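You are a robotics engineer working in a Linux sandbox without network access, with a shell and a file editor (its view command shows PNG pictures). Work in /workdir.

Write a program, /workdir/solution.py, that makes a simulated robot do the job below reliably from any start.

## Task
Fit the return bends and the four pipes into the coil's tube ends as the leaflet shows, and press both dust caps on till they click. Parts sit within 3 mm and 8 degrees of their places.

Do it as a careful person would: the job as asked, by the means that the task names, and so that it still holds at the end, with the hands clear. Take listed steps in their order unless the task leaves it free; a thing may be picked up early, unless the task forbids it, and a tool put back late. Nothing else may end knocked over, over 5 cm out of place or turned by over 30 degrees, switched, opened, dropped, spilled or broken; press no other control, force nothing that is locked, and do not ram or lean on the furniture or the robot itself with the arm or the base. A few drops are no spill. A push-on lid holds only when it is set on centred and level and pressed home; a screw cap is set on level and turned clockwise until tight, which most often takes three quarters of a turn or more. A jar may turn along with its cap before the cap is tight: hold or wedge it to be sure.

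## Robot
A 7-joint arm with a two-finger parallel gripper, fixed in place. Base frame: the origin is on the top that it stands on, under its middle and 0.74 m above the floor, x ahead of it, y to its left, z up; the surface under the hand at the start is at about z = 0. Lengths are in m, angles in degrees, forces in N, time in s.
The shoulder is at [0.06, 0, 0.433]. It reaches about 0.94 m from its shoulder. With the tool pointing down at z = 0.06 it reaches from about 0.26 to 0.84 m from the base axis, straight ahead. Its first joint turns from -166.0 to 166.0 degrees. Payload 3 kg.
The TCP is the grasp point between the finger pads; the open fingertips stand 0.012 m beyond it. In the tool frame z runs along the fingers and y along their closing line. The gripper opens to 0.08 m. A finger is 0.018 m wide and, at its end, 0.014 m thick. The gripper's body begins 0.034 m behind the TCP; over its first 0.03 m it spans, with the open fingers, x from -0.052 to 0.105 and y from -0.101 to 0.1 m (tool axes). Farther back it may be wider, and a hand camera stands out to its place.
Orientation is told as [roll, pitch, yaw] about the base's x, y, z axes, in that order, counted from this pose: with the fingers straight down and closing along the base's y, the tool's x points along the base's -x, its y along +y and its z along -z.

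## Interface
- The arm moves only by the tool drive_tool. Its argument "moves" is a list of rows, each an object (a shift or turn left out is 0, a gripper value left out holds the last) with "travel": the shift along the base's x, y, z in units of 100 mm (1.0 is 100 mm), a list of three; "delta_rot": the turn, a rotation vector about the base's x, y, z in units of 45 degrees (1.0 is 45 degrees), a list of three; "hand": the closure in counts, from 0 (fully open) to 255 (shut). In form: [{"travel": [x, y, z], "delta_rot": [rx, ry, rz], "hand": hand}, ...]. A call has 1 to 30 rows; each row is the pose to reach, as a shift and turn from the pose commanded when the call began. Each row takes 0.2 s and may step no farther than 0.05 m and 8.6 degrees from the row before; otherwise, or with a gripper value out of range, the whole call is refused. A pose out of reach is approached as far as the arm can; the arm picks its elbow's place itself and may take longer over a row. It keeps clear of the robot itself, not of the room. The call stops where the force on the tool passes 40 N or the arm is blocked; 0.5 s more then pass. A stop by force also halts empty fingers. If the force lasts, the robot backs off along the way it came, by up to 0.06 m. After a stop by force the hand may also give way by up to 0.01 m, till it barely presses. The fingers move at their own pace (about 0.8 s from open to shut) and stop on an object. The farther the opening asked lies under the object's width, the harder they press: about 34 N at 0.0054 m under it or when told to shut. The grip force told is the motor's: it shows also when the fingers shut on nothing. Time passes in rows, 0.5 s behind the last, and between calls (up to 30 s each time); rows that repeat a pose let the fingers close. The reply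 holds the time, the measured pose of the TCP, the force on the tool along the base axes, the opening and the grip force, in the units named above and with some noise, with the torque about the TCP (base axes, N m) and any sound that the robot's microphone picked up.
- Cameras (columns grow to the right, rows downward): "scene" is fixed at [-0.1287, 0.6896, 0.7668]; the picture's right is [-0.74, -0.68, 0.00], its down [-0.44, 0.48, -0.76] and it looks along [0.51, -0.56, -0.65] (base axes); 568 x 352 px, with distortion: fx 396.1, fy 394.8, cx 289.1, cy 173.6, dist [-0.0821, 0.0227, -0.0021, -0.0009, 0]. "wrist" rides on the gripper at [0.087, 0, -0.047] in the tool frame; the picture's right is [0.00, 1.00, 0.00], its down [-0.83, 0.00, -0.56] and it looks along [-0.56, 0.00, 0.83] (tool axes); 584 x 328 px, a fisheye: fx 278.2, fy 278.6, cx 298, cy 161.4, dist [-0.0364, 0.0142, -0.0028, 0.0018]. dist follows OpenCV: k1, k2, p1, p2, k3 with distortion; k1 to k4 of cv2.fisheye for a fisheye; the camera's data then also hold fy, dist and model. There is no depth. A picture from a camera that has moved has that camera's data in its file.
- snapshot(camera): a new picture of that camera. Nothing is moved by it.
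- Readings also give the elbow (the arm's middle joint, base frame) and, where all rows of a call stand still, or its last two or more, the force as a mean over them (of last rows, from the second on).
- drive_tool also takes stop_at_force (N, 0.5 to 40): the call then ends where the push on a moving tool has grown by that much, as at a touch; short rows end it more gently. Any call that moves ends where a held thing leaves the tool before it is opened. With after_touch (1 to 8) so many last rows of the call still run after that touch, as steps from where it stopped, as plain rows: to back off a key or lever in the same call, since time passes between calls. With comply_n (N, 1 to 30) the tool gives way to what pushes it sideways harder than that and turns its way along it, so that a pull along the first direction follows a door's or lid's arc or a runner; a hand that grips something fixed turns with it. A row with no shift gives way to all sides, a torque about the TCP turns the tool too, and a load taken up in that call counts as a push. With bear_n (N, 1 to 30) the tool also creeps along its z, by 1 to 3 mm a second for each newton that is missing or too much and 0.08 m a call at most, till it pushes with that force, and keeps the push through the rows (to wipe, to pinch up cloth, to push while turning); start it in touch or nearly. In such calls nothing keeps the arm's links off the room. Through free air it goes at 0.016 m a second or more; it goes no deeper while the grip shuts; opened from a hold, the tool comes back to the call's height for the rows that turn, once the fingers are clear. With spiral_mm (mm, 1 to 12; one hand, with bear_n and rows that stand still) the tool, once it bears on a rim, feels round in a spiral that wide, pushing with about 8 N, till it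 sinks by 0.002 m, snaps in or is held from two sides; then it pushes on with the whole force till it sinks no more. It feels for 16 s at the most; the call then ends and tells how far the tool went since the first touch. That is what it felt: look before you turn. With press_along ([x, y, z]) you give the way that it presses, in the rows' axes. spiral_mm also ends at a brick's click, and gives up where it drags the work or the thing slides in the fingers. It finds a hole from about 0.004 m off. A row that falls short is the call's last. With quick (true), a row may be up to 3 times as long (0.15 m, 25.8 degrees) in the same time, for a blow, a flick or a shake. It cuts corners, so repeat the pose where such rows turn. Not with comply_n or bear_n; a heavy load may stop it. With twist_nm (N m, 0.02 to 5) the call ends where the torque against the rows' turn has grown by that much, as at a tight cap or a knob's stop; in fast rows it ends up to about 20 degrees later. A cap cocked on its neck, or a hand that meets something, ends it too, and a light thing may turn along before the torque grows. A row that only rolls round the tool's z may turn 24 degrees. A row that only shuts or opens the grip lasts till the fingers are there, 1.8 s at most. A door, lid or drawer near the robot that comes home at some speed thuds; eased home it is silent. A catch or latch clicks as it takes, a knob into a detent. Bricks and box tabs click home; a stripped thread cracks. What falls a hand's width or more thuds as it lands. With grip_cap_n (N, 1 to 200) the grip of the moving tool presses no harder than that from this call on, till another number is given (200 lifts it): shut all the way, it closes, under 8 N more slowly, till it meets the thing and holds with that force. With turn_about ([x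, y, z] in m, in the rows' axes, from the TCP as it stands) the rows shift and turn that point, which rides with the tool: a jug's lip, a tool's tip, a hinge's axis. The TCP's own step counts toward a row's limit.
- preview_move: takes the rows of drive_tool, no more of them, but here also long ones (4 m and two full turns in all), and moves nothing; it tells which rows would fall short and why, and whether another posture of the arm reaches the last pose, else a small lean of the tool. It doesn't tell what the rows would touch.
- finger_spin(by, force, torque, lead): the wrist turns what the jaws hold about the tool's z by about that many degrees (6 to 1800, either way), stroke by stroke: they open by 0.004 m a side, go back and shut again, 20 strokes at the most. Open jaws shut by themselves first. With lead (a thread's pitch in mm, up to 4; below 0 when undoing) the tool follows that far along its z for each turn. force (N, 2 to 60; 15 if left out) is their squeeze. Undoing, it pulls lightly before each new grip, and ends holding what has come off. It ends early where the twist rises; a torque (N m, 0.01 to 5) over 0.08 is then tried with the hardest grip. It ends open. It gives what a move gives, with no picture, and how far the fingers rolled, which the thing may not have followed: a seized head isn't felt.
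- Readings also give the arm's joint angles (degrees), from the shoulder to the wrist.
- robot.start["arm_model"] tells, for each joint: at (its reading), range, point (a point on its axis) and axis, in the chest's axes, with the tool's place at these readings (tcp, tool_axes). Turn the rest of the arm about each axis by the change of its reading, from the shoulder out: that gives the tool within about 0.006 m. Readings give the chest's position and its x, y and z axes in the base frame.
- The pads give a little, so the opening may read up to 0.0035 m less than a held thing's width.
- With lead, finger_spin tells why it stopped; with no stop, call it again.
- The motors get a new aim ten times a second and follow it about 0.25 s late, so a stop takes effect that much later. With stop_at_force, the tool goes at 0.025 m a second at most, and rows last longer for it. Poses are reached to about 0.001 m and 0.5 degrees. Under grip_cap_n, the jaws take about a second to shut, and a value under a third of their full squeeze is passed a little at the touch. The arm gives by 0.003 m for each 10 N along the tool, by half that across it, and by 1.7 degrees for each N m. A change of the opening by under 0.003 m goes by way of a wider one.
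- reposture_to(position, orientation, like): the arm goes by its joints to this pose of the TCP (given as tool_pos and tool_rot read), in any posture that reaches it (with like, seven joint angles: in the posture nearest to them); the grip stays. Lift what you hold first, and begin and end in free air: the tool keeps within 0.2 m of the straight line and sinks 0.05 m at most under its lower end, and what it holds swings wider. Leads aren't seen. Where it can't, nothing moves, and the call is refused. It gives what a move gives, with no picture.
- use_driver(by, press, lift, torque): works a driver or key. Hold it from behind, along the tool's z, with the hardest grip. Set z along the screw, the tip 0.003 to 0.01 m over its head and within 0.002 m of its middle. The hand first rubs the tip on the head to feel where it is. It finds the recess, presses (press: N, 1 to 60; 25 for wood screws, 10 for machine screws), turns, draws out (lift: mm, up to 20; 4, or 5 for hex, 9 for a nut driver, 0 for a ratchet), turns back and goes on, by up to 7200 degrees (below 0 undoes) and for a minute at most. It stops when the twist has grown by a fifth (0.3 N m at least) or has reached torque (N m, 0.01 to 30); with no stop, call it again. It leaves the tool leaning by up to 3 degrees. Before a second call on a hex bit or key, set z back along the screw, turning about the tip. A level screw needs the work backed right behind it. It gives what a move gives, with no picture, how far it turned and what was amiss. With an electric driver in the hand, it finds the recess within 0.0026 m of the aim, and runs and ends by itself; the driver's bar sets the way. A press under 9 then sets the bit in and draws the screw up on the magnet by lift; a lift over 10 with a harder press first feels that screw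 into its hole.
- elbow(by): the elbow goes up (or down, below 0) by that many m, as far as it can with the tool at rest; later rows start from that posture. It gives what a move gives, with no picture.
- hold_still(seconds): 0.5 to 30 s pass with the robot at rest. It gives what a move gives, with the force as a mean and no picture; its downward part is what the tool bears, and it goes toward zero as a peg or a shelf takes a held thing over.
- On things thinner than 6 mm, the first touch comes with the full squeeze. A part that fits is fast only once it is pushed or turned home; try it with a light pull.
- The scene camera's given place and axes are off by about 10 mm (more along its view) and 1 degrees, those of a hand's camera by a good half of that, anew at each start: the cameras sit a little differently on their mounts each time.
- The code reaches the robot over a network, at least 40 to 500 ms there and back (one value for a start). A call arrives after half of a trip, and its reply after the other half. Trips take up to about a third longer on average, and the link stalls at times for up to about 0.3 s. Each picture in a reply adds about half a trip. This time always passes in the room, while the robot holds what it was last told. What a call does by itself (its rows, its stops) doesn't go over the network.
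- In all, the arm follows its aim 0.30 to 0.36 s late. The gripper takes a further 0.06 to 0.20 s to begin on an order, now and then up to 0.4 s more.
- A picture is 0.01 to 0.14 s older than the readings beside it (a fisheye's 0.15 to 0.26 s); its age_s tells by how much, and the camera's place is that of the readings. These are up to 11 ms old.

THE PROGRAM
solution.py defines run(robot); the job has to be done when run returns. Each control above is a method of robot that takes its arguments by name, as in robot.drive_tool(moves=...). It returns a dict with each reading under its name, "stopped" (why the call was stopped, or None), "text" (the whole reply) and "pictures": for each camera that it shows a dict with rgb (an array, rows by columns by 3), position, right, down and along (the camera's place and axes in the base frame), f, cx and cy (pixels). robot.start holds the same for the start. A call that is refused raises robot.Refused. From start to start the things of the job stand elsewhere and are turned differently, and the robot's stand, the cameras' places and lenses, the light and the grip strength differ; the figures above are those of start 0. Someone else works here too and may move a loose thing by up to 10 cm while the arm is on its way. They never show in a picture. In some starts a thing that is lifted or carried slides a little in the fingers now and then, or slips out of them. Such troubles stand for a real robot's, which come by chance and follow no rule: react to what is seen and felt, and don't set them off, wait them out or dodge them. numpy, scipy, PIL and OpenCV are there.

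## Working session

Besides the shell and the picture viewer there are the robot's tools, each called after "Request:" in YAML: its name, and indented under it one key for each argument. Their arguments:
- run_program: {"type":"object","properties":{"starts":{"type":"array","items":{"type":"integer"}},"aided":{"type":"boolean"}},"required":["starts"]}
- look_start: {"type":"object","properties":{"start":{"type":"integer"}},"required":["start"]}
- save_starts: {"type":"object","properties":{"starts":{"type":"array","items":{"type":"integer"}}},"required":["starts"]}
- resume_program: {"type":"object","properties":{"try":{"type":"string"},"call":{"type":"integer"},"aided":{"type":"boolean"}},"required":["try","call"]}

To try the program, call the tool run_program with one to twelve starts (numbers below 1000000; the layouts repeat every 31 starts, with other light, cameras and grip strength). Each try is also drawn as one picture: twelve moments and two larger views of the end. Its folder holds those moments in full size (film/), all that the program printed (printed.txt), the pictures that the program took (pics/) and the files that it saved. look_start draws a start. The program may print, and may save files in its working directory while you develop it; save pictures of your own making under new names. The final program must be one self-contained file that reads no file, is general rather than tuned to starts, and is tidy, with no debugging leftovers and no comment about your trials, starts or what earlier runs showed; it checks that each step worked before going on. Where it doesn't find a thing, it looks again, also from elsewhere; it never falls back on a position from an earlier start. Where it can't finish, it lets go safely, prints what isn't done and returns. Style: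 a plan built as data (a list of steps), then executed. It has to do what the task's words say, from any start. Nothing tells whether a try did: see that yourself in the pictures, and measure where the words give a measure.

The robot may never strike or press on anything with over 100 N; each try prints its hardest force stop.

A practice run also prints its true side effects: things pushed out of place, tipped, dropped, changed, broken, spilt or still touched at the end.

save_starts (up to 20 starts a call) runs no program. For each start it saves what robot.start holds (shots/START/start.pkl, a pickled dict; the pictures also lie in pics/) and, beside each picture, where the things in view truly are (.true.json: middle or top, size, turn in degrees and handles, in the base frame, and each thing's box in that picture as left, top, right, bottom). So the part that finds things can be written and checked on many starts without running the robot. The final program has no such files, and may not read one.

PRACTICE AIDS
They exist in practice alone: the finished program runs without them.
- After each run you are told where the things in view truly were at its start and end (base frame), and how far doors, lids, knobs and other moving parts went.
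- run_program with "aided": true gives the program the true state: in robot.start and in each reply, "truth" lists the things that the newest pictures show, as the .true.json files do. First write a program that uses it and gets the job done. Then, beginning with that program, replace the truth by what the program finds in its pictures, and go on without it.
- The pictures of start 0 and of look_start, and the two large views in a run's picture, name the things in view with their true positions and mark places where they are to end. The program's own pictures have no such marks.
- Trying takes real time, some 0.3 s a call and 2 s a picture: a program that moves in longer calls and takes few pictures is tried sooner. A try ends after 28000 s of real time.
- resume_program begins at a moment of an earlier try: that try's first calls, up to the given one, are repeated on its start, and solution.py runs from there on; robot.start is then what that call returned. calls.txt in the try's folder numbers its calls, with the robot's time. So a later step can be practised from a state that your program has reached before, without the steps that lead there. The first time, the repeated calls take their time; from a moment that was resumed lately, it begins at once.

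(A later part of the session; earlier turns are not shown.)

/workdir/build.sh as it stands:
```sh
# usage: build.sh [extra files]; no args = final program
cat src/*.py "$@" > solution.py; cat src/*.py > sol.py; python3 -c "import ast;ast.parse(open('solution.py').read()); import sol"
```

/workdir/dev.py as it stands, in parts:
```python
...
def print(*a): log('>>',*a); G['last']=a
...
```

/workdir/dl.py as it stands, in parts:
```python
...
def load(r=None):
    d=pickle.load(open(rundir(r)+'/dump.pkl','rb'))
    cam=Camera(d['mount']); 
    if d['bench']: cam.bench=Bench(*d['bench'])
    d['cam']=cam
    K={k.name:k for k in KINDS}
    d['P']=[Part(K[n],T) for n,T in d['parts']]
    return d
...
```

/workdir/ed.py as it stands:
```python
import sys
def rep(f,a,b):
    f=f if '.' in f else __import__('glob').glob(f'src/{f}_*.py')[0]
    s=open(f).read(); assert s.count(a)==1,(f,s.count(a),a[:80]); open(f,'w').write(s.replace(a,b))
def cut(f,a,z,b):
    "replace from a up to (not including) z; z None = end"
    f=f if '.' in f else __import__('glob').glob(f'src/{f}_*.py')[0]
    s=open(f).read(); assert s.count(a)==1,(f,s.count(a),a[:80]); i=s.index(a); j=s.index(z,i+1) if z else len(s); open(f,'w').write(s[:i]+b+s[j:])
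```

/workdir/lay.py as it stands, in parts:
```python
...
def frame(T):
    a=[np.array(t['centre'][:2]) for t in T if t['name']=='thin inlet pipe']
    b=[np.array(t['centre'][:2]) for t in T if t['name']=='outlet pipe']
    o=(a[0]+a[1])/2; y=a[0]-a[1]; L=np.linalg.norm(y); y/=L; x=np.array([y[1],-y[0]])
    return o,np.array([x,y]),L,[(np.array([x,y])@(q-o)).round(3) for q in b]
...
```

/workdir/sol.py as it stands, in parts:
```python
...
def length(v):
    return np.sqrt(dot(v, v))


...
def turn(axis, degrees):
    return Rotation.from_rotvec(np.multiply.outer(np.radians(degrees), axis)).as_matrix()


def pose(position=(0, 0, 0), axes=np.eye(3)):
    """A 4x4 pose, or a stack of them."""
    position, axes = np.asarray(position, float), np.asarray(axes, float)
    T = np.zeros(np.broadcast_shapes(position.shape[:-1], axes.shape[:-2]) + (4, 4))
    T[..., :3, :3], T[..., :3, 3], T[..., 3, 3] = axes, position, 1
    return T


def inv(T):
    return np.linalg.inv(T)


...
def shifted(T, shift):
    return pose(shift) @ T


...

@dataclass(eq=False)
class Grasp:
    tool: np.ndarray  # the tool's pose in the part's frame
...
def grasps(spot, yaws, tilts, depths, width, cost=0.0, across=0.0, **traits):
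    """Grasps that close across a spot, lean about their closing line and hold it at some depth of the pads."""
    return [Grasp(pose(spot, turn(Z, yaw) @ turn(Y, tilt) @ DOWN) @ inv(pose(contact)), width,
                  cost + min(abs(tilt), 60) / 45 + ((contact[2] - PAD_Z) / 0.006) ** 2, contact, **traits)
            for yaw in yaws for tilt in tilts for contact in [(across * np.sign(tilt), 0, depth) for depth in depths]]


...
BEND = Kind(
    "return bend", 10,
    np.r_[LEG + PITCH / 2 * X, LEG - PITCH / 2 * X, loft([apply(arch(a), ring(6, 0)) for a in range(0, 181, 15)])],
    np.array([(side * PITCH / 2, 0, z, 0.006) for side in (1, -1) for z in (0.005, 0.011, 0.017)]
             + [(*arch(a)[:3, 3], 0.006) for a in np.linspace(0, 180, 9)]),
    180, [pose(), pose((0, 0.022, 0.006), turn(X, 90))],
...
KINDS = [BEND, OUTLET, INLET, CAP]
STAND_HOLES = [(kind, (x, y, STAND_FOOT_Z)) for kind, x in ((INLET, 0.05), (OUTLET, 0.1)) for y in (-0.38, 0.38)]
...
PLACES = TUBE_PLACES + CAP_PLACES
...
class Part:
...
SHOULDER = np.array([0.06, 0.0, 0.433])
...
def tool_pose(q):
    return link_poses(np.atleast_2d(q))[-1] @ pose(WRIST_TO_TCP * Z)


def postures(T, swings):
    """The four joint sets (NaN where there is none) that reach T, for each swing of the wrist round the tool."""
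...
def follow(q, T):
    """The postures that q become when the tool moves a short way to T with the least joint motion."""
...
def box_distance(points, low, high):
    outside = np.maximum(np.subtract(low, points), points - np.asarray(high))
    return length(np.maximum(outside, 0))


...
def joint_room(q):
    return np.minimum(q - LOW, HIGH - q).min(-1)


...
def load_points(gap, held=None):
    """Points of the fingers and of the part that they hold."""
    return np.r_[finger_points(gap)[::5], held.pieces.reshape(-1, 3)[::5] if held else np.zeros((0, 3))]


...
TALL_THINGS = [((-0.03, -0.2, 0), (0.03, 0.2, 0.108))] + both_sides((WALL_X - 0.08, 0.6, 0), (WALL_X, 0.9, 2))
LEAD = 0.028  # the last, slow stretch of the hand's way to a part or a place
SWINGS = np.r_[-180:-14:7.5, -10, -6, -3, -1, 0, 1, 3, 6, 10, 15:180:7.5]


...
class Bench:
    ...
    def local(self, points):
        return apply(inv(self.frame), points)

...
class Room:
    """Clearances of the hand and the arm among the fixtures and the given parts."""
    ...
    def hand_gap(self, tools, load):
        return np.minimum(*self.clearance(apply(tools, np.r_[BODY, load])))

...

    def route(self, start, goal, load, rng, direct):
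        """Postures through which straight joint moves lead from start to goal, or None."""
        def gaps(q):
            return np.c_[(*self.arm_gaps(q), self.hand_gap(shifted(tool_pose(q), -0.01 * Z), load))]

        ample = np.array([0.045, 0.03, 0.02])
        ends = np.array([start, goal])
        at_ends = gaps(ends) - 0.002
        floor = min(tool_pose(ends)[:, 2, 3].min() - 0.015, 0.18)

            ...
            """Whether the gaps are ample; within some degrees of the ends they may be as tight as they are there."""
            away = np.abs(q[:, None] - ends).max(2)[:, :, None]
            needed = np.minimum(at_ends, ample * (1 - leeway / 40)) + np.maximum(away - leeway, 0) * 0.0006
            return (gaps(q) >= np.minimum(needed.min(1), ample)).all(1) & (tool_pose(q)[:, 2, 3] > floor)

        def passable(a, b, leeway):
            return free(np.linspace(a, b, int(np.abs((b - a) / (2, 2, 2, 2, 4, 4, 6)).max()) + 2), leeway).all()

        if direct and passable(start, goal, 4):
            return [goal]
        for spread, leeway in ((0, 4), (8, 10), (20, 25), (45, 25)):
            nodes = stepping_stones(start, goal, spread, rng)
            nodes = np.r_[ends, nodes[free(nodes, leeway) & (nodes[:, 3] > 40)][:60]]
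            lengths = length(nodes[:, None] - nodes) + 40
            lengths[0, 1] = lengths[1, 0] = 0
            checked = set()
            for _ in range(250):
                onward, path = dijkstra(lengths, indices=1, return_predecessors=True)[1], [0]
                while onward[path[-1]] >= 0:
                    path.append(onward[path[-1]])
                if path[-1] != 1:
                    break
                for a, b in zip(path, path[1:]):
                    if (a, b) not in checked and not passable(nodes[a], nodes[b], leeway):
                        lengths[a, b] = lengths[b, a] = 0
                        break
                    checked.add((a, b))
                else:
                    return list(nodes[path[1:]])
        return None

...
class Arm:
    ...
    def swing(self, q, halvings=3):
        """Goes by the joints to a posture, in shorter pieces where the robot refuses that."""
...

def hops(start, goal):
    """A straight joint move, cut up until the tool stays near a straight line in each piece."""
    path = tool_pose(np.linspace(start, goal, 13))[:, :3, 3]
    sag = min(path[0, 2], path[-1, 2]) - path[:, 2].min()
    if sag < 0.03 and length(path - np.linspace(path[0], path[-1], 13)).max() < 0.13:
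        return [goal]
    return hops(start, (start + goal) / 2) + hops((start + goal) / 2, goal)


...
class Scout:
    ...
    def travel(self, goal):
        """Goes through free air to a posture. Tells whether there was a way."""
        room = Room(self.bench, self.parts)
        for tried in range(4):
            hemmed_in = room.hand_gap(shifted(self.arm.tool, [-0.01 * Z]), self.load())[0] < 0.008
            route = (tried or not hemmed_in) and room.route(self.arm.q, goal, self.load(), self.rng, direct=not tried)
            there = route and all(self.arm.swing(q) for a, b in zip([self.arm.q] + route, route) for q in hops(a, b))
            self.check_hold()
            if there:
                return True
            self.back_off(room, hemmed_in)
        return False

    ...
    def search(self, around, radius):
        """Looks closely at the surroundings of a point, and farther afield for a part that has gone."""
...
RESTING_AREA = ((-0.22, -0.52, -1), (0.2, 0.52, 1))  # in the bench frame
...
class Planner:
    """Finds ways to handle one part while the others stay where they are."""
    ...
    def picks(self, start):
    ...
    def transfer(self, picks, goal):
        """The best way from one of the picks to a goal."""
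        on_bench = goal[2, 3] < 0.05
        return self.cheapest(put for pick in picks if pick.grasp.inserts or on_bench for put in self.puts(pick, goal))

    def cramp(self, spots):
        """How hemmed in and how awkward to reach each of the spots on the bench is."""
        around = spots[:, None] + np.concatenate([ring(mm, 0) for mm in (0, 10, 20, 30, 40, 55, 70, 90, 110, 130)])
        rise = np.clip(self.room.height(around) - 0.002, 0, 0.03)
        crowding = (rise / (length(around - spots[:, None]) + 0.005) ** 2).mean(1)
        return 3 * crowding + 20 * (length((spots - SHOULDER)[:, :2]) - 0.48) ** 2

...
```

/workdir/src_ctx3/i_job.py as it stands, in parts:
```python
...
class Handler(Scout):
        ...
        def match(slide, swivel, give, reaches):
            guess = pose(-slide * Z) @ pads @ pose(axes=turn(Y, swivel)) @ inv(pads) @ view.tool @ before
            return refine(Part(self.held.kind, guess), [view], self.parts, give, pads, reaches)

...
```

Request:
resume_program:
  try: "046_start165"
  call: 71
  aided: true

```text
start 165: the program ran to its end; ended at 140 s after 5 calls; force stops 0; side effects: none; picture: runs/048_start165/film.png
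truly, at the start (base frame, m): thin inlet pipe middle [0.35, 0.43, 0.044], turned -90.0 degrees; outlet pipe middle [0.4, 0.43, 0.039], turned -90.0 degrees; thin inlet pipe middle [0.35, -0.33, 0.044], turned -90.0 degrees; outlet pipe middle [0.4, -0.33, 0.039], turned -90.0 degrees; return bend middle [0.415, 0.052, 0.022], turned 108.0 degrees; return bend middle [0.192, -0.269, 0.022], turned 86.0 degrees; return bend middle [0.181, 0.29, 0.022], turned -51.0 degrees; return bend middle [0.403, -0.003, 0.022], turned -147.0 degrees; return bend middle [0.384, 0.499, 0.022], turned 24.0 degrees; return bend middle [0.252, -0.345, 0.022], turned 7.0 degrees; return bend middle [0.206, 0.364, 0.022], turned 14.0 degrees; return bend middle [0.4, -0.087, 0.022], turned -139.0 degrees; return bend middle [0.089, 0.379, 0.022], turned 29.0 degrees; return bend middle [0.357, -0.19, 0.006], turned 36.0 degrees; leaflet middle [0.604, -0.172, 0.133], turned -88.0 degrees
truly, at the end (base frame, m): thin inlet pipe middle [0.35, 0.43, 0.044], turned -90.0 degrees; outlet pipe middle [0.4, 0.43, 0.039], turned -90.0 degrees; thin inlet pipe middle [0.35, -0.33, 0.044], turned -90.0 degrees; outlet pipe middle [0.4, -0.33, 0.039], turned -90.0 degrees; return bend middle [0.415, 0.052, 0.022], turned 108.0 degrees; return bend middle [0.192, -0.269, 0.022], turned 86.0 degrees; return bend middle [0.181, 0.29, 0.022], turned -51.0 degrees; return bend middle [0.403, -0.003, 0.022], turned -147.0 degrees; return bend middle [0.384, 0.499, 0.022], turned 24.0 degrees; return bend middle [0.252, -0.345, 0.022], turned 7.0 degrees; return bend middle [0.206, 0.364, 0.022], turned 14.0 degrees; return bend middle [0.4, -0.087, 0.022], turned -139.0 degrees; return bend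 middle [0.089, 0.379, 0.022], turned 29.0 degrees; return bend middle [0.357, -0.19, 0.006], turned 36.0 degrees; circuit chart middle [0.571, 0.299, 0.133], turned -98.0 degrees; leaflet middle [0.604, -0.172, 0.133], turned -88.0 degrees
start gap 0.0469 0.1 tool [0.1686 0.1163 0.0482] []
up gap 0.0469 0.0 tool [0.1726 0.118  0.1308] []
out gap 0.0469 0.1 tool [0.2641 0.1201 0.1511] []
```

```bash
cd /workdir; python3 - <<'EOF'
import glob,cv2
import numpy as np
fs=sorted(glob.glob('runs/048_start165/pics/*wrist.png'))[-3:]
print(fs)
ims=[cv2.putText(cv2.imread(f),f[-13:-10],(5,20),0,.7,(0,255,255),2) for f in fs][:8]
while len(ims)%2: ims.append(ims[0]*0)
cv2.imwrite('pics/m1.png',np.vstack([np.hstack(ims[i:i+2]) for i in range(0,len(ims),2)]))
EOF
```

```text
['runs/048_start165/pics/091_wrist.png', 'runs/048_start165/pics/093_wrist.png', 'runs/048_start165/pics/096_wrist.png']
```

View /workdir/pics/m1.png

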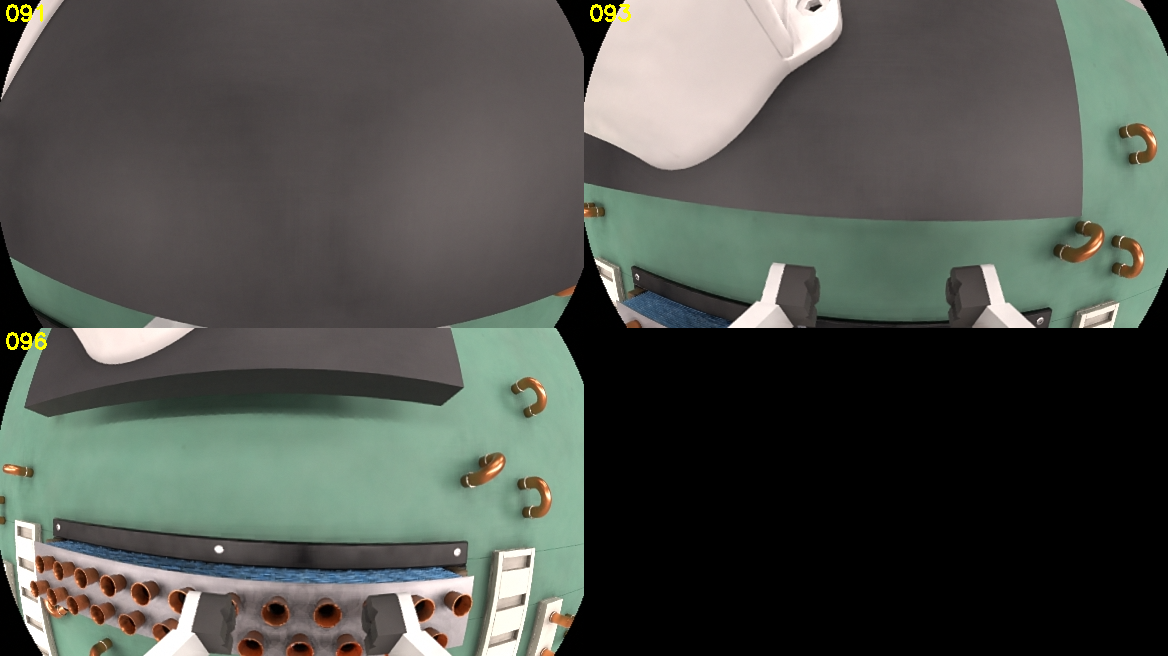

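```bash
cd /workdir
cat dl.py; cat off.py; cat > t20.py <<'EOF'
from dl import *
D=[]
for f in sorted(glob.glob('runs/045_*'))[:4]:
    Q=load(f)['Q']; R=[]
    for a,b in zip(Q,Q[1:]):
        if a[1]==b[1]=='reposture_to' and b[0]==a[0]+1:
            qa,qb=np.array(a[4]),np.array(b[4]); P=tool_pose(np.linspace(qa,qb,20))[:,:3,3]
            R.append((np.abs(qa-qb).max(),length(np.diff(P,axis=0)).sum(),b[5]-a[5]))
    R=np.array(sorted(R)); print(f,np.polyfit(R[:,0],R[:,2],1)); print(R[::max(len(R)//12,1)].round(2).tolist())
EOF
python3 t20.py
```

```text
# load a dump
import pickle,glob,sys,time,cv2,numpy as np
from sol import *
import sol
np.set_printoptions(precision=4,suppress=True,linewidth=200)
def rundir(r):
    if r is None: return sorted(glob.glob('runs/*'))[-1]
    if str(r).startswith('runs'): return r
    a,_,b=str(r).partition('_'); return glob.glob('runs/%03d_start%s'%(int(a),b or '*'))[0]
def load(r=None):
    d=pickle.load(open(rundir(r)+'/dump.pkl','rb'))
    cam=Camera(d['mount']); 
    if d['bench']: cam.bench=Bench(*d['bench'])
    d['cam']=cam
    K={k.name:k for k in KINDS}
    d['P']=[Part(K[n],T) for n,T in d['parts']]
    return d
def rgb(d,i): return cv2.imdecode(d['pics'][i][0]['rgb'],1)
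def view(d,i):
    p,tool,gap,tr=d['pics'][i]; p=dict(p); p['rgb']=rgb(d,i)
    v=View(d['cam'],p,tool,gap); v.rgb=p['rgb']; v.truth=tr; return v
def truths(d,upto=None):
    T=[]
    for p in d['pics'][:upto]:
        for t in p[3] or []:
            if not any(np.linalg.norm(np.subtract(t['centre'],u['centre']))<.004 for u in T): T.append(t)
    return T
def centre(p):
    P=p.kind.pieces.reshape(-1,3); return apply(p.pose,(P.min(0)+P.max(0))/2)
def compare(parts,T,verbose=False):
    T=[t for t in T if t['name'] not in('leaflet','circuit chart')]
    out=[];used=set(); worst=0
    for t in T:
        c=[p for p in parts if p.kind.name==t['name']]
        p=min(c,key=lambda p:length(centre(p)-t['centre'])) if c else None
        e=(centre(p)-t['centre'])*1000 if p else np.full(3,999.)
        if length(e)>15: out.append(f"MISSED {t}"); continue
        used.add(id(p)); tilt=angle(p.pose[:3,2],Z)
        dy=(heading(p.pose[:3,0])-t['yaw']+90)%180-90 if p.kind is BEND else 0
        worst=max(worst,length(e))
        if verbose or length(e)>2 or abs(dy)>3 or abs(tilt-t['tilt'])>3: out.append(f"{t['name']} {t['centre']} err {e.round(1)} yaw {dy:.1f} tilt {tilt:.0f}/{t['tilt']}")
    for p in parts:
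        if id(p) not in used: out.append(f"GHOST {p.kind.name} {centre(p)}")
    return len(T),worst,out
# offline layouts from truth
from dl import *
import lay
K={k.name:k for k in KINDS}
def layout(i):
    T=lay.things(i); o,R,L,b=lay.frame(T); F=pose((*o,0),turn(Z,heading(R[0])))@pose((-.05,0,0))
    foot=np.full(MAP_SIZE[1],.398); ys=MAP_CORNER[1]+np.arange(MAP_SIZE[1])/1000
    parts=[Part(k,F@pose(h)) for k,h in STAND_HOLES]
    for t in T:
        c=np.array(t['centre']); l=apply(inv(F),c)
        if t['name'] in('leaflet','circuit chart'): foot[np.abs(ys-l[1])<max(t['size'][:2])/2+.01]=.175
        if t['name']=='dust cap': parts.append(Part(CAP,pose((*c[:2],0),F[:3,:3])))
        if t['name']=='return bend':
            C=[pose(c,turn(Z,t['yaw'])@turn(X if t['tilt']>40 else Y,s*t['tilt']))@pose(-.022*Z) for s in(1,-1)]
            rm=Room(Bench(F),[])
            C.sort(key=lambda T:np.maximum(rm.height(apply(T,BEND.pieces.reshape(-1,3)))-apply(T,BEND.pieces.reshape(-1,3))[:,2],0).sum())
            parts.append(Part(BEND,C[0]))
    bare=apply(F,grid(np.arange(-.25,.12,.004),np.arange(-.55,.55,.004),[0])); l=apply(inv(F),bare)
    bare=bare[(np.min([box_distance(l,*b) for b in FIXTURES],0)>.05)&(box_distance(bare,*PEDESTAL)>.05)]
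    return Bench(F,foot,bare),parts
if __name__=='__main__':
  for i in map(int,sys.argv[1:]):
    b,parts=layout(i); near=np.array([0,0,0,130,0,50,0.]); t=time.time(); out=[]
    P=TUBE_PLACES+CAP_PLACES
    def late(p):
        k=max(j for j,pl in enumerate(P) if pl.kind is p.kind)
        return min(Planner(b,p.kind,[Part(pl.kind,b.frame@pl.pose) for pl in P[:k]]+[o for o in parts if KINDS.index(o.kind)>KINDS.index(p.kind)],near).transfer(p.pose,b.frame@P[k].pose).cost,15)
    L={p:late(p) for p in parts}
    for pl in P:
        goal=b.frame@pl.pose; loose=[p for p in parts if p.kind is pl.kind and not p.place]
        if not loose: out.append('-'); parts.append(Part(pl.kind,goal,pl)); continue
        C=[(Planner(b,p.kind,[o for o in parts if o is not p],near).transfer(p.pose,goal),p) for p in loose]
        tr,p=min(C,key=lambda c:c[0].cost-1.2*L[c[1]])
        s='%.1f'%tr.cost
        if tr.cost>6:
            s+='(%s t%d r%.2f'%(b.local(p.middle)[:2].round(2),angle(p.pose[:3,2],Z),length((p.middle-SHOULDER)[:2]))
            if tr.stops: s+=' s%.1f %.1f %.1f'%(tr.surcharge,*[x.cost for x in tr.stops])
            else: s+=' detour %.1f'%Planner(b,p.kind,[o for o in parts if o is not p],near).detour(p.pose,goal).cost
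            s+=')'
        out.append(s); p.pose,p.place=goal,pl
    print(i,'%ds'%(time.time()-t),*out,flush=True)
runs/045_start10 [0.0247 1.1049]
[[4.1, 0.03, 1.1], [9.1, 0.04, 1.1], [14.8, 0.14, 1.4], [17.9, 0.05, 1.4], [21.5, 0.09, 1.5], [25.7, 0.43, 2.5], [34.6, 0.45, 1.8], [38.0, 0.34, 2.0], [40.5, 0.18, 2.3], [45.0, 0.32, 2.3], [51.8, 0.17, 2.3], [57.7, 0.38, 3.1], [62.8, 0.07, 2.7], [67.6, 0.19, 2.8], [109.5, 0.16, 3.9]]
runs/045_start107 [0.0254 1.166 ]
[[12.1, 0.1, 1.3], [20.3, 0.14, 1.6], [22.5, 0.18, 1.5], [27.6, 0.11, 1.7], [31.7, 0.1, 1.9], [33.4, 0.08, 1.8], [39.1, 0.04, 1.9], [41.4, 0.5, 2.4], [44.8, 0.4, 2.3], [53.2, 0.17, 2.4], [58.0, 0.23, 2.3], [68.7, 0.3, 2.8], [84.3, 0.18, 3.0], [117.2, 0.58, 4.3]]
runs/045_start11 [0.0252 1.1549]
[[4.4, 0.05, 1.2], [6.4, 0.07, 1.2], [11.1, 0.02, 1.3], [15.1, 0.09, 1.5], [20.4, 0.11, 1.5], [28.4, 0.21, 1.9], [30.3, 0.1, 1.8], [35.5, 0.14, 2.1], [42.3, 0.2, 2.2], [46.4, 0.13, 2.4], [53.6, 0.07, 2.6], [58.3, 0.3, 2.7], [68.8, 0.15, 2.7], [91.2, 0.28, 3.6]]
runs/045_start138 [0.0227 1.5445]
[[6.5, 0.04, 2.3], [20.2, 0.04, 1.9], [22.7, 0.16, 1.9], [27.4, 0.05, 2.0], [31.2, 0.2, 2.2], [35.5, 0.41, 2.6], [41.4, 0.1, 2.1], [43.8, 0.43, 2.5], [47.4, 0.27, 2.4], [50.0, 0.14, 2.5], [56.2, 0.2, 2.6], [62.9, 0.62, 3.1], [78.5, 0.33, 4.2], [108.5, 0.22, 3.8]]
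```

```bash
cd /workdir; grep -h "left the tool" runs/029_*/log.txt | cut -c1-150 | head -20; cat > t21.py <<'EOF'
from dl import *
import re
C=[]
for R in ('028','035','040','045'):
  for f in sorted(glob.glob(f'runs/{R}_*')):
    L=open(f+'/log.txt').read().splitlines(); d=load(f); b=d['cam'].bench; Q=d['Q']
    for i,l in enumerate(L):
        if ' == ' in l and 'DRAG' not in l:
            c=int(re.search(r'c(\d+)',l).group(1)); S=[x for x in Q if x[0]>c]; s=''.join(x[1][0] for x in S); m=re.match(r'r+d{6,}(r+)d',s)
            if m:
                q=np.array([x[4] for x in S[m.start(1)-1:m.end(1)]]); q[-1]=S[m.end(1)-1][3]
                C.append((f,l,q,b.frame,b.card_foot))
pickle.dump(C,open('carries.pkl','wb'))
def top(q): return tool_pose(np.concatenate([np.linspace(u,v,10) for u,v in zip(q,q[1:])]))[:,2,3].max()
H=[c for c in C if top(c[2])>.3]
print(len(H),len(C))
for c in H[::7]:
    print(c[0][5:],c[1][14:60],'%.2f'%top(c[2])); print(c[2].round().astype(int).tolist(),tool_pose(c[2])[:,2,3].round(2))
EOF
python3 t21.py
```

```text
107 720
028_start64 == back-row bend 1  [-0.081  0.04   0.023] t0  0.32
[[63, 32, -30, 152, -10, -7, -103], [41, -2, -17, 152, -11, 1, -85], [31, 2, -18, 157, -17, 12, -54], [18, 6, -16, 162, -21, 24, -23]] [0.1  0.32 0.22 0.16]
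028_start71 == right outlet pipe  [0.1   0.38  0.042] t0 c 0.49
[[17, 20, 1, 159, -8, 2, -153], [3, -21, -4, 149, -10, 7, -142], [-52, 21, -7, 137, 6, 23, -124]] [0.11 0.49 0.17]
028_start78 == front-row bend 2  [-0.122  0.275  0.023] t0 0.44
[[29, 27, -1, 151, 5, 3, 69], [-8, 3, 6, 130, 72, -8, 23], [-62, 17, 46, 154, 138, -19, -22]] [0.09 0.44 0.17]
035_start102 == bend across the rows 2  [-0.104  0.407  0.0 0.46
[[-16, 27, 36, 164, 14, 29, 21], [24, -33, 1, 148, 1, 54, -4], [34, 4, -29, 156, 3, 36, -42], [51, 22, -56, 160, 4, 26, -62], [62, 42, -76, 164, 7, 17, -82], [56, 44, -64, 165, 12, 11, -79]] [0.1  0.46 0.19 0.14 0.2  0.16]
035_start105 == back-row bend 2  [-0.052 -0.227  0.027] t14 0.46
[[66, 10, -36, 167, 113, 15, 76], [48, -7, -19, 160, 84, 13, 46], [32, -24, -3, 153, 54, 11, 16], [35, 7, 5, 165, -5, 7, -44]] [0.14 0.25 0.46 0.16]
035_start110 = bend across the rows 1  [-0.06  -0.2    0.02 0.47
[[23, 25, -22, 160, -133, -27, -44], [25, 16, -20, 158, -132, -27, -45], [34, 9, -10, 141, -97, -6, -71], [40, 2, 3, 123, -62, 16, -98], [64, 42, 18, 113, 10, 58, -152]] [0.15 0.18 0.26 0.47 0.1 ]
035_start94 == front-row bend 4  [ 0.029 -0.253  0.015] t6 0.49
[[-42, 25, -5, 166, -12, -6, -88], [-10, 14, -5, 144, -6, 0, -79], [22, 4, -4, 123, 3, 6, -71], [64, 37, -38, 130, 0, 11, -76], [105, 70, -72, 137, -3, 15, -81], [111, 77, -60, 149, 5, 6, -73]] [0.08 0.23 0.49 0.16 0.25 0.16]
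040_start107 == front-row bend 3  [ 0.149 -0.522  0.006] t9 0.36
[[-88, 44, 33, 131, 37, 27, 39], [-69, 14, 18, 137, 24, 38, 38], [4, -8, 6, 138, 6, 55, -69], [58, 38, 5, 110, -1, 82, -177]] [0.07 0.21 0.36 0.15]
040_start134 == back-row bend 2  [-0.048 -0.395  0.023] t0  0.36
[[-128, 44, 45, 154, -9, -2, -92], [-31, -17, 2, 155, 43, 25, -144], [-11, 1, -2, 169, 62, 34, -163]] [0.1  0.36 0.16]
040_start137 == back-row bend 2  [0.098 0.466 0.023] t0 cos 0.37
[[35, 26, -1, 151, 8, 3, 94], [14, -17, -2, 149, 2, 40, 79], [-41, 14, -9, 153, 9, 13, 31]] [0.1  0.37 0.16]
040_start154 == front-row bend 4  [ 0.207 -0.251  0.022] t3 0.47
[[0, 31, 0, 154, 1, -19, -3], [9, 9, -3, 150, -9, -6, -17], [14, -13, 2, 146, 0, 6, -46], [34, 15, 4, 122, -2, 45, -111], [54, 44, 7, 98, -4, 84, -177]] [0.1  0.27 0.47 0.28 0.15]
045_start107 == front-row bend 2  [0.138 0.12  0.023] t0 co 0.35
[[43, 30, 2, 141, -7, 9, 88], [34, 9, 14, 134, 62, -5, 51], [22, 13, 31, 146, 95, -11, 34], [11, 17, 47, 155, 134, -18, 11]] [0.09 0.35 0.22 0.16]
045_start138 == front-row bend 1  [ 0.126 -0.113  0.023] t0 0.32
[[15, 25, 2, 162, 7, -8, -128], [35, -13, 25, 157, -83, -3, -31], [31, 11, -21, 165, -143, -6, -26]] [0.09 0.32 0.15]
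045_start17  == right dust cap  [-0.055 -0.349  0.008] t0  0.34
[[17, 29, -5, 170, 79, 6, 107], [18, 10, -2, 162, 66, 5, 86], [18, -8, 3, 154, 55, 4, 65], [36, 28, 50, 143, -11, 11, -58], [48, 43, 29, 140, -17, -2, -63]] [0.08 0.15 0.34 0.19 0.08]
045_start44 == left inlet pipe  [ 0.05  -0.38   0.033] t0  0.32
[[-60, 53, -6, 89, 7, 39, -10], [-53, 23, 2, 112, 42, 26, 16], [-54, 19, 15, 122, 72, 14, 29], [-56, 15, 28, 134, 101, 3, 45], [-65, 8, 59, 155, 162, -22, 70], [-42, 14, 38, 157, 144, -14, 90]] [0.11 0.32 0.29 0.25 0.21 0.16]
045_start9 == front-row bend 4  [-0.162 -0.151  0.006] t9 0.34
[[-58, 34, -12, 150, 19, -8, 46], [-72, 12, 0, 126, 20, 18, 44], [-102, 61, 27, 91, 24, 96, 34]] [0.07 0.34 0.15]
```

```bash
cd /workdir; grep -h '!posture' runs/0{28,35,40,45}_*/log.txt | grep -v xx | wc -l;  grep -c '!posture' runs/0{28,35,40,45}_*/log.txt | grep -v ':0'; grep -h '!posture' runs/0{28,35,45}_*/log.txt | head -20 | cut -c1-150; grep -c 'REFUSED' runs/0{28,35,40,45}_*/log.txt | grep -v ':0'; grep -h 'REFUSED' runs/0{28,35,45}_*/log.txt | head -8 | cut -c1-260;  grep -h '>>' runs/0{28,35,40,45}_*/log.txt | cut -d'>' -f3 | sort | uniq -c | sort -rn
```

```text
60
runs/028_start76/log.txt:3
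runs/028_start87/log.txt:2
runs/035_start102/log.txt:3
runs/035_start104/log.txt:1
runs/035_start105/log.txt:3
runs/035_start106/log.txt:2
runs/035_start108/log.txt:2
runs/035_start110/log.txt:3
runs/035_start113/log.txt:2
runs/035_start114/log.txt:1
runs/035_start115/log.txt:1
runs/035_start94/log.txt:4
runs/040_start107/log.txt:1
runs/040_start123/log.txt:3
runs/040_start135/log.txt:2
runs/040_start137/log.txt:2
runs/040_start138/log.txt:3
runs/040_start140/log.txt:1
runs/040_start146/log.txt:1
runs/040_start154/log.txt:3
runs/045_start10/log.txt:1
runs/045_start11/log.txt:1
runs/045_start138/log.txt:4
runs/045_start15/log.txt:3
runs/045_start17/log.txt:1
runs/045_start22/log.txt:2
runs/045_start26/log.txt:2
runs/045_start44/log.txt:2
runs/045_start9/log.txt:1
 935 c449 p59 !posture [  45.   36.   37.  150.   10.  -17. -127.] [47.1, 35.1, 33.1, 150.5, 2.0, -16.8, -119.8]
1394 c827 p100 !posture [  29.    7.  -29.  166. -157.   -9.  -22.] [23.5, 7.2, -19.9, 165.0, -163.5, -8.8, -12.3]
1408 c841 p101 !posture [ 14.  26. -42. 168. -18.  -7. -67.] [14.8, 26.5, -44.2, 167.4, -26.2, -6.9, -60.4]
 684 c437 p44 !posture [ 19.  -5.  -4. 142. -12.  44. -43.] [5.3, 11.5, -25.3, 150.7, -14.1, 22.9, -48.2]
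 696 c447 p46 !posture [ 45.  15. -42. 164.  12. -12.  84.] [39.9, 14.4, -34.1, 163.5, 24.2, -12.8, 73.8]
  74 c32 p9 !posture [ -75.   25.    3.  132.   16.  -19. -169.] [-70.7, 24.6, -3.3, 132.5, 7.7, -18.5, -160.9]
 452 c180 p38 !posture [-113.   24.   33.  156.   14.   -9.  -33.] [-112.4, 23.7, 29.8, 156.3, 4.5, -8.5, -25.3]
 814 c409 p57 !posture [ -74.   20.   19.  156.   12.  -13. -168.] [-72.1, 19.7, 15.5, 156.3, 3.6, -13.0, -160.9]
 833 c410 p59 !posture [  48.   13.  -14.  165.   34.   -8. -173.] [50.6, 12.9, -18.4, 166.2, 26.0, -8.2, -166.7]
 844 c345 p51 !posture [  33.   -0.   -2.  161.   12.   20. -127.] [5.9, 12.2, 14.6, 156.4, 16.8, 10.8, -100.0]
 950 c414 p59 !posture [ 65.  14. -15. 145.  -2.   9.  12.] [17.4, 18.5, 20.4, 150.2, 14.4, 3.2, -57.8]
1398 c723 p102 !posture [ 39.  11.  24. 157.  -2. -14.  52.] [35.1, 12.0, 29.2, 156.8, 6.6, -14.7, 45.3]
 625 c282 p39 !posture [-57.   5.   5. 129.  59.  55. -48.] [-35.2, 21.1, -1.8, 138.8, -7.0, 37.1, -142.1]
 922 c471 p62 !posture [-49. -25.  -4. 149.  -2.  23. -45.] [-40.9, -1.3, -18.9, 143.6, -47.9, 23.6, 48.3]
  77 c32 p9 !posture [ -75.   25.    3.  132.   16.  -19. -169.] [-70.5, 24.8, -3.2, 132.4, 8.3, -18.9, -161.1]
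 689 c341 p45 !posture [-82.  34.  -4. 150.  -3. -14.  13.] [-79.0, 34.0, -9.2, 149.8, -15.3, -13.9, 23.4]
 405 c133 p30 !posture [ 42.  53.  22. 109.  33. -14.  36.] [44.2, 52.0, 16.1, 111.5, 8.6, -13.9, 60.9]
 486 c175 p36 !posture [107.  20. -19. 164. -24. -16. 104.] [103.7, 19.8, -14.1, 165.0, -15.4, -15.9, 96.7]
 680 c279 p45 !posture [ -28.   22.   -4.  165.  -13.   -7. -146.] [-27.7, 22.2, -7.5, 164.0, -24.3, -6.5, -137.6]
  35 c17 p5 !posture [-49.  48.  57. 148.   5. -10.  99.] [-49.2, 49.0, 59.1, 147.8, 14.3, -10.2, 90.8]
runs/028_start64/log.txt:2
runs/028_start71/log.txt:1
runs/028_start72/log.txt:2
runs/028_start76/log.txt:15
runs/028_start78/log.txt:1
runs/028_start81/log.txt:2
runs/028_start85/log.txt:1
runs/028_start87/log.txt:1
runs/035_start104/log.txt:1
runs/035_start105/log.txt:2
runs/035_start106/log.txt:2
runs/035_start108/log.txt:2
runs/035_start110/log.txt:1
runs/035_start114/log.txt:1
runs/035_start99/log.txt:2
runs/040_start107/log.txt:9
runs/040_start129/log.txt:2
runs/040_start134/log.txt:5
runs/040_start135/log.txt:1
runs/040_start138/log.txt:6
runs/040_start140/log.txt:2
runs/040_start154/log.txt:2
runs/045_start107/log.txt:5
runs/045_start138/log.txt:8
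runs/045_start15/log.txt:2
runs/045_start17/log.txt:4
runs/045_start44/log.txt:3
runs/045_start45/log.txt:7
runs/045_start9/log.txt:2
 250 c122 p22 !REFUSED reposture_to it found no way there; nothing moved [ 18.   6. -16. 162. -21.  24. -23.] [ 41.2  -2.1 -17.4 151.6 -11.2   1.  -84.7]
 726 c465 p52 !REFUSED reposture_to it found no way there; nothing moved [  0.  -5.  -9. 168.  17.  29.  21.] [  0.9  -2.7  12.5 158.5 -15.   -6.2  59.2]
1092 c665 p83 !REFUSED reposture_to it found no way there; nothing moved [-43.  14.  45. 154. 149. -19.  90.] [-47.4  17.    7.9 125.5  64.   25.4  31.6]
 553 c274 p39 !REFUSED reposture_to it found no way there; nothing moved [  16.    8.   -5.  142.  -97.  -16. -152.] [ 102.    32.7  -27.1  154.6   -1.3  -10.6 -112.8]
 555 c275 p39 !REFUSED reposture_to it found no way there; nothing moved [  16.    8.   -5.  142.  -97.  -16. -152.] [  58.7   20.   -14.3  149.4  -42.5  -13.5 -138.2]
 342 c123 p28 !REFUSED reposture_to it found no way there; nothing moved [-11.  32. -28. 145.  11.   9.  89.] [  4.6 -33.2  -0.6 147.7 105.3 -16.2  75.9]
 342 c123 p28 !REFUSED reposture_to it found no way there; nothing moved [ -3.  -1. -14. 146.  58.  -4.  83.] [  4.6 -33.2  -0.6 147.7 105.3 -16.2  75.9]
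 776 c342 p52 !REFUSED reposture_to it found no way there; nothing moved [  43.  -10.  -16.  151. -148.  -14.  -97.] [ 98.8  25.3 -21.9 149.4 -14.2   5.  -89.7]
     68  one return bend had to be moved first
     44  All the parts are in their places, and both caps have clicked.
     38  no return bend is to be had
     26  the return bend does not go down all the way
     13  the return bend slipped out of the fingers
     10  a return bend had to be moved first
      8  a return bend had to be drawn into the open
      6  the fingers did not get hold of the return bend
      6  one dust cap had to be moved first
      5  the arm would fall short of the return bend
      4  the thin inlet pipe slipped out of the fingers
      4  the dust cap is not where it was
      3  the return bend cannot be put there as it is held
      3  the dust cap slipped out of the fingers
      1  the return bend is not where it was
      1  the front-row bend 2 does not sit right
      1  the arm found no way
      1  one dust cap had to be pushed into the open
      1  a dust cap had to be moved first
      1  Not done (no return bend is to be had): fit the front-row bend 4; fit the right outlet pipe; fit the left outlet pipe; fit the right inlet pipe; fit the left inlet pipe; check the bends and the pipes; press on the right dust cap; press on the left dust cap; check the piped coil
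```

```bash
cd /workdir; python3 - <<'EOF'
from ed import *
rep('d','''LEAD = 0.028  # the last, slow stretch of the hand's way to a part or a place
''','''LEAD = 0.028  # the last, slow stretch of the hand's way to a part or a place
CARRY_Z, CARRY_HOP = 0.19, 0.08  # parts are carried low and in short hops, so that one that slips is not flung far
''')
rep('d','''    def route(self, start, goal, load, rng, direct):
''','''    def route(self, start, goal, load, rng, direct, low):
''')
rep('d','''        if direct and passable(start, goal, 4):
            return [goal]
''','''        def lowered(path, leeway):
            """The path with its stepping stones brought down, as far as that leaves it passable."""
            for k in rng.integers(1, len(path) - 1, 150 * low):
                before, stone, after = path[k - 1:k + 2]
                tool = shifted(tool_pose(stone + rng.normal(0, 4, 7))[0], -rng.uniform(0, 0.08) * Z)
                lower = follow(stone[None], tool)[0][0]
                if (loftiness(before, lower, after) < loftiness(before, stone, after) - 0.003 and joint_room(lower) > 4
                        and passable(before, lower, leeway) and passable(lower, after, leeway)):
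                    path[k] = lower
            return list(path[1:])

        if direct and passable(start, goal, 4):
            return [goal]
''')
rep('d','''            lengths = length(nodes[:, None] - nodes) + 40
''','''            lengths = length(nodes[:, None] - nodes) + 40 + 600 * low * np.maximum(tool_pose(nodes)[:, 2, 3] - CARRY_Z, 0)
''')
rep('d','''                    return list(nodes[path[1:]])
''','''                    return lowered(nodes[path], leeway)
''')
rep('d','''@dataclass(eq=False)
class Bench:''','''def loftiness(*path):
    """By how much the tool is over the carrying height, on average, along a path of postures."""
    q = np.linspace(path[:-1], path[1:], 5).reshape(-1, 7)
    return np.maximum(tool_pose(q)[:, 2, 3] - CARRY_Z, 0).mean()


@dataclass(eq=False)
class Bench:''')
rep('f','''def hops(start, goal):
    """A straight joint move, cut up until the tool stays near a straight line in each piece."""
    path = tool_pose(np.linspace(start, goal, 13))[:, :3, 3]
    sag = min(path[0, 2], path[-1, 2]) - path[:, 2].min()
    if sag < 0.03 and length(path - np.linspace(path[0], path[-1], 13)).max() < 0.13:
        return [goal]
    return hops(start, (start + goal) / 2) + hops((start + goal) / 2, goal)
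''','''def hops(start, goal, longest):
    """A straight joint move, cut up until the tool's way in each piece is short enough and nearly straight."""
    path = tool_pose(np.linspace(start, goal, 13))[:, :3, 3]
    sag = min(path[0, 2], path[-1, 2]) - path[:, 2].min()
    bow = length(path - np.linspace(path[0], path[-1], 13)).max()
    if sag < 0.03 and bow < 0.13 and length(np.diff(path, axis=0)).sum() < longest:
        return [goal]
    return hops(start, (start + goal) / 2, longest) + hops((start + goal) / 2, goal, longest)
''')
rep('g','''        room = Room(self.bench, self.parts)
        for tried in range(4):
            hemmed_in = room.hand_gap(shifted(self.arm.tool, [-0.01 * Z]), self.load())[0] < 0.008
            route = (tried or not hemmed_in) and room.route(self.arm.q, goal, self.load(), self.rng, direct=not tried)
            there = route and all(self.arm.swing(q) for a, b in zip([self.arm.q] + route, route) for q in hops(a, b))
''','''        arm, room, laden = self.arm, Room(self.bench, self.parts), self.held is not None
        hop = CARRY_HOP if laden else np.inf
        for tried in range(4):
            hemmed_in = room.hand_gap(shifted(arm.tool, [-0.01 * Z]), self.load())[0] < 0.008
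            route = (tried or not hemmed_in) and room.route(arm.q, goal, self.load(), self.rng, not tried, laden)
            there = route and all(arm.swing(q) and (arm.holding or not laden)
                                  for a, b in zip([arm.q] + route, route) for q in hops(a, b, hop))
''')
EOF
sh build.sh; cat > t22.py <<'EOF'
from dl import *
C=pickle.load(open('carries.pkl','rb'))
def top(q): return tool_pose(np.concatenate([np.linspace(u,v,10) for u,v in zip(q,q[1:])]))[:,2,3].max()
H=[c for c in C if top(c[2])>.26]; rng=np.random.default_rng(0); O=[]
held=Part(BEND,inv(BEND.grasps[8].tool))
for f,l,q,F,foot in H[::3]:
    b=Bench(F,foot); room=Room(b,[Part(k,F@pose(h)) for k,h in STAND_HOLES]+[Part(p.kind,F@p.pose) for p in PLACES[:6]])
    o=[top(q),len(q)-1]
    for low in (False,True):
        t=time.time(); r=room.route(q[0],q[-1],load_points(.043,held),rng,True,low)
        o+=[top([q[0]]+r) if r else np.nan,len(r or []),time.time()-t]
    O.append(o+[sum(len(hops(a,b,.08)) for a,b in zip([q[0]]+r,r)) if r else 0])
O=np.array(O); print(np.isnan(O).sum(0)); print(np.nanpercentile(O,[10,50,75,90,100],axis=0).round(2))
print(np.mean([sum(len(hops(a,b,.08)) for a,b in zip(c[2],c[2][1:])) for c in C]))
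EOF
python3 t22.py
```

```text
[0 0 0 0 0 0 0 0 0]
[[ 0.28  2.    0.2   2.    0.03  0.18  2.    0.18  6.  ]
 [ 0.35  2.    0.31  2.    0.11  0.2   2.    0.45 12.  ]
 [ 0.4   4.    0.39  2.    0.29  0.2   3.    1.22 13.  ]
 [ 0.47  4.    0.44  3.    1.01  0.21  3.    1.78 16.1 ]
 [ 0.57  5.    0.56  3.    3.28  0.36  3.    4.5  19.  ]]
8.70138888888889
```

```bash
cd /workdir; cat > t23.py <<'EOF'
from dl import *
K={k.name:k for k in KINDS}; rng=np.random.default_rng(0); O={w:[] for w in (.5,1.5,3)}
for f in sorted(glob.glob('runs/035_*'))+sorted(glob.glob('runs/045_*'))[::2]:
    d=load(f); b=d['cam'].bench; parts=[Part(K[n],T) for n,T,_ in d['stock'][0][3]]
    loose=[p for p in parts if p.kind is BEND]
    parts=[p for p in parts if p not in loose[:5]]+[Part(p.kind,b.frame@p.pose) for p in PLACES[:4]]
    pl=Planner(b,BEND,parts,np.array([0,0,0,130,0,50,0.]),[],rng)
    spots=b.bare[::23]; spots=spots[box_distance(b.local(spots),*RESTING_AREA)==0]; cr=pl.cramp(spots)
    for near in [loose[0].middle,loose[1].middle,(b.frame@PLACES[5].pose)[:3,3]]:
        for w in O:
            k=np.argmin(cr+w*length(spots-near)); s=spots[k]
            c=min(pl.transfer(pl.picks(pose(s,b.frame[:3,:3]@turn(Z,y))),b.frame@PLACES[5].pose).cost for y in (0,90))
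            O[w].append((length((s-near)[:2]),cr[k],min(c,30),b.local(s)[0],abs(b.local(s)[1]),length((s-SHOULDER)[:2])))
for w in O: print(w); print(np.percentile(O[w],[0,10,50,90,100],axis=0).round(2))
EOF
time python3 t23.py
```

```text
0.5
[[ 0.05  0.    0.69 -0.22  0.06  0.42]
 [ 0.21  0.    0.7  -0.21  0.08  0.43]
 [ 0.33  0.02  0.74 -0.2   0.18  0.47]
 [ 0.41  0.07  1.11 -0.11  0.42  0.49]
 [ 0.47  0.12  1.12  0.11  0.52  0.52]]
1.5
[[ 0.01  0.    0.69 -0.22  0.01  0.41]
 [ 0.09  0.01  0.69 -0.2   0.06  0.42]
 [ 0.28  0.05  0.74 -0.17  0.18  0.46]
 [ 0.38  0.11  1.11  0.09  0.42  0.49]
 [ 0.47  0.52  1.12  0.15  0.52  0.52]]
3
[[ 0.01  0.    0.68 -0.21  0.    0.34]
 [ 0.04  0.04  0.7  -0.18  0.02  0.41]
 [ 0.19  0.1   0.76 -0.16  0.11  0.45]
 [ 0.33  0.57  1.32  0.13  0.37  0.52]
 [ 0.39  0.77  1.61  0.15  0.52  0.57]]
real	1m25.947s
user	1m25.708s
sys	0m0.278s
```

```bash
cd /workdir; awk 'length>120{print FILENAME": "FNR}' src/*.py; python3 - <<'EOF'
from ed import *
rep('d','''            lengths = length(nodes[:, None] - nodes) + 40 + 600 * low * np.maximum(tool_pose(nodes)[:, 2, 3] - CARRY_Z, 0)
''','''            too_high = low * np.maximum(tool_pose(nodes)[:, 2, 3] - CARRY_Z, 0)
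            lengths = length(nodes[:, None] - nodes) + 40 + 600 * too_high
''')
EOF
awk 'length>120{print FILENAME": "FNR}' src/*.py; sh build.sh dev.py
```

```text
src/d_room.py: 198
```

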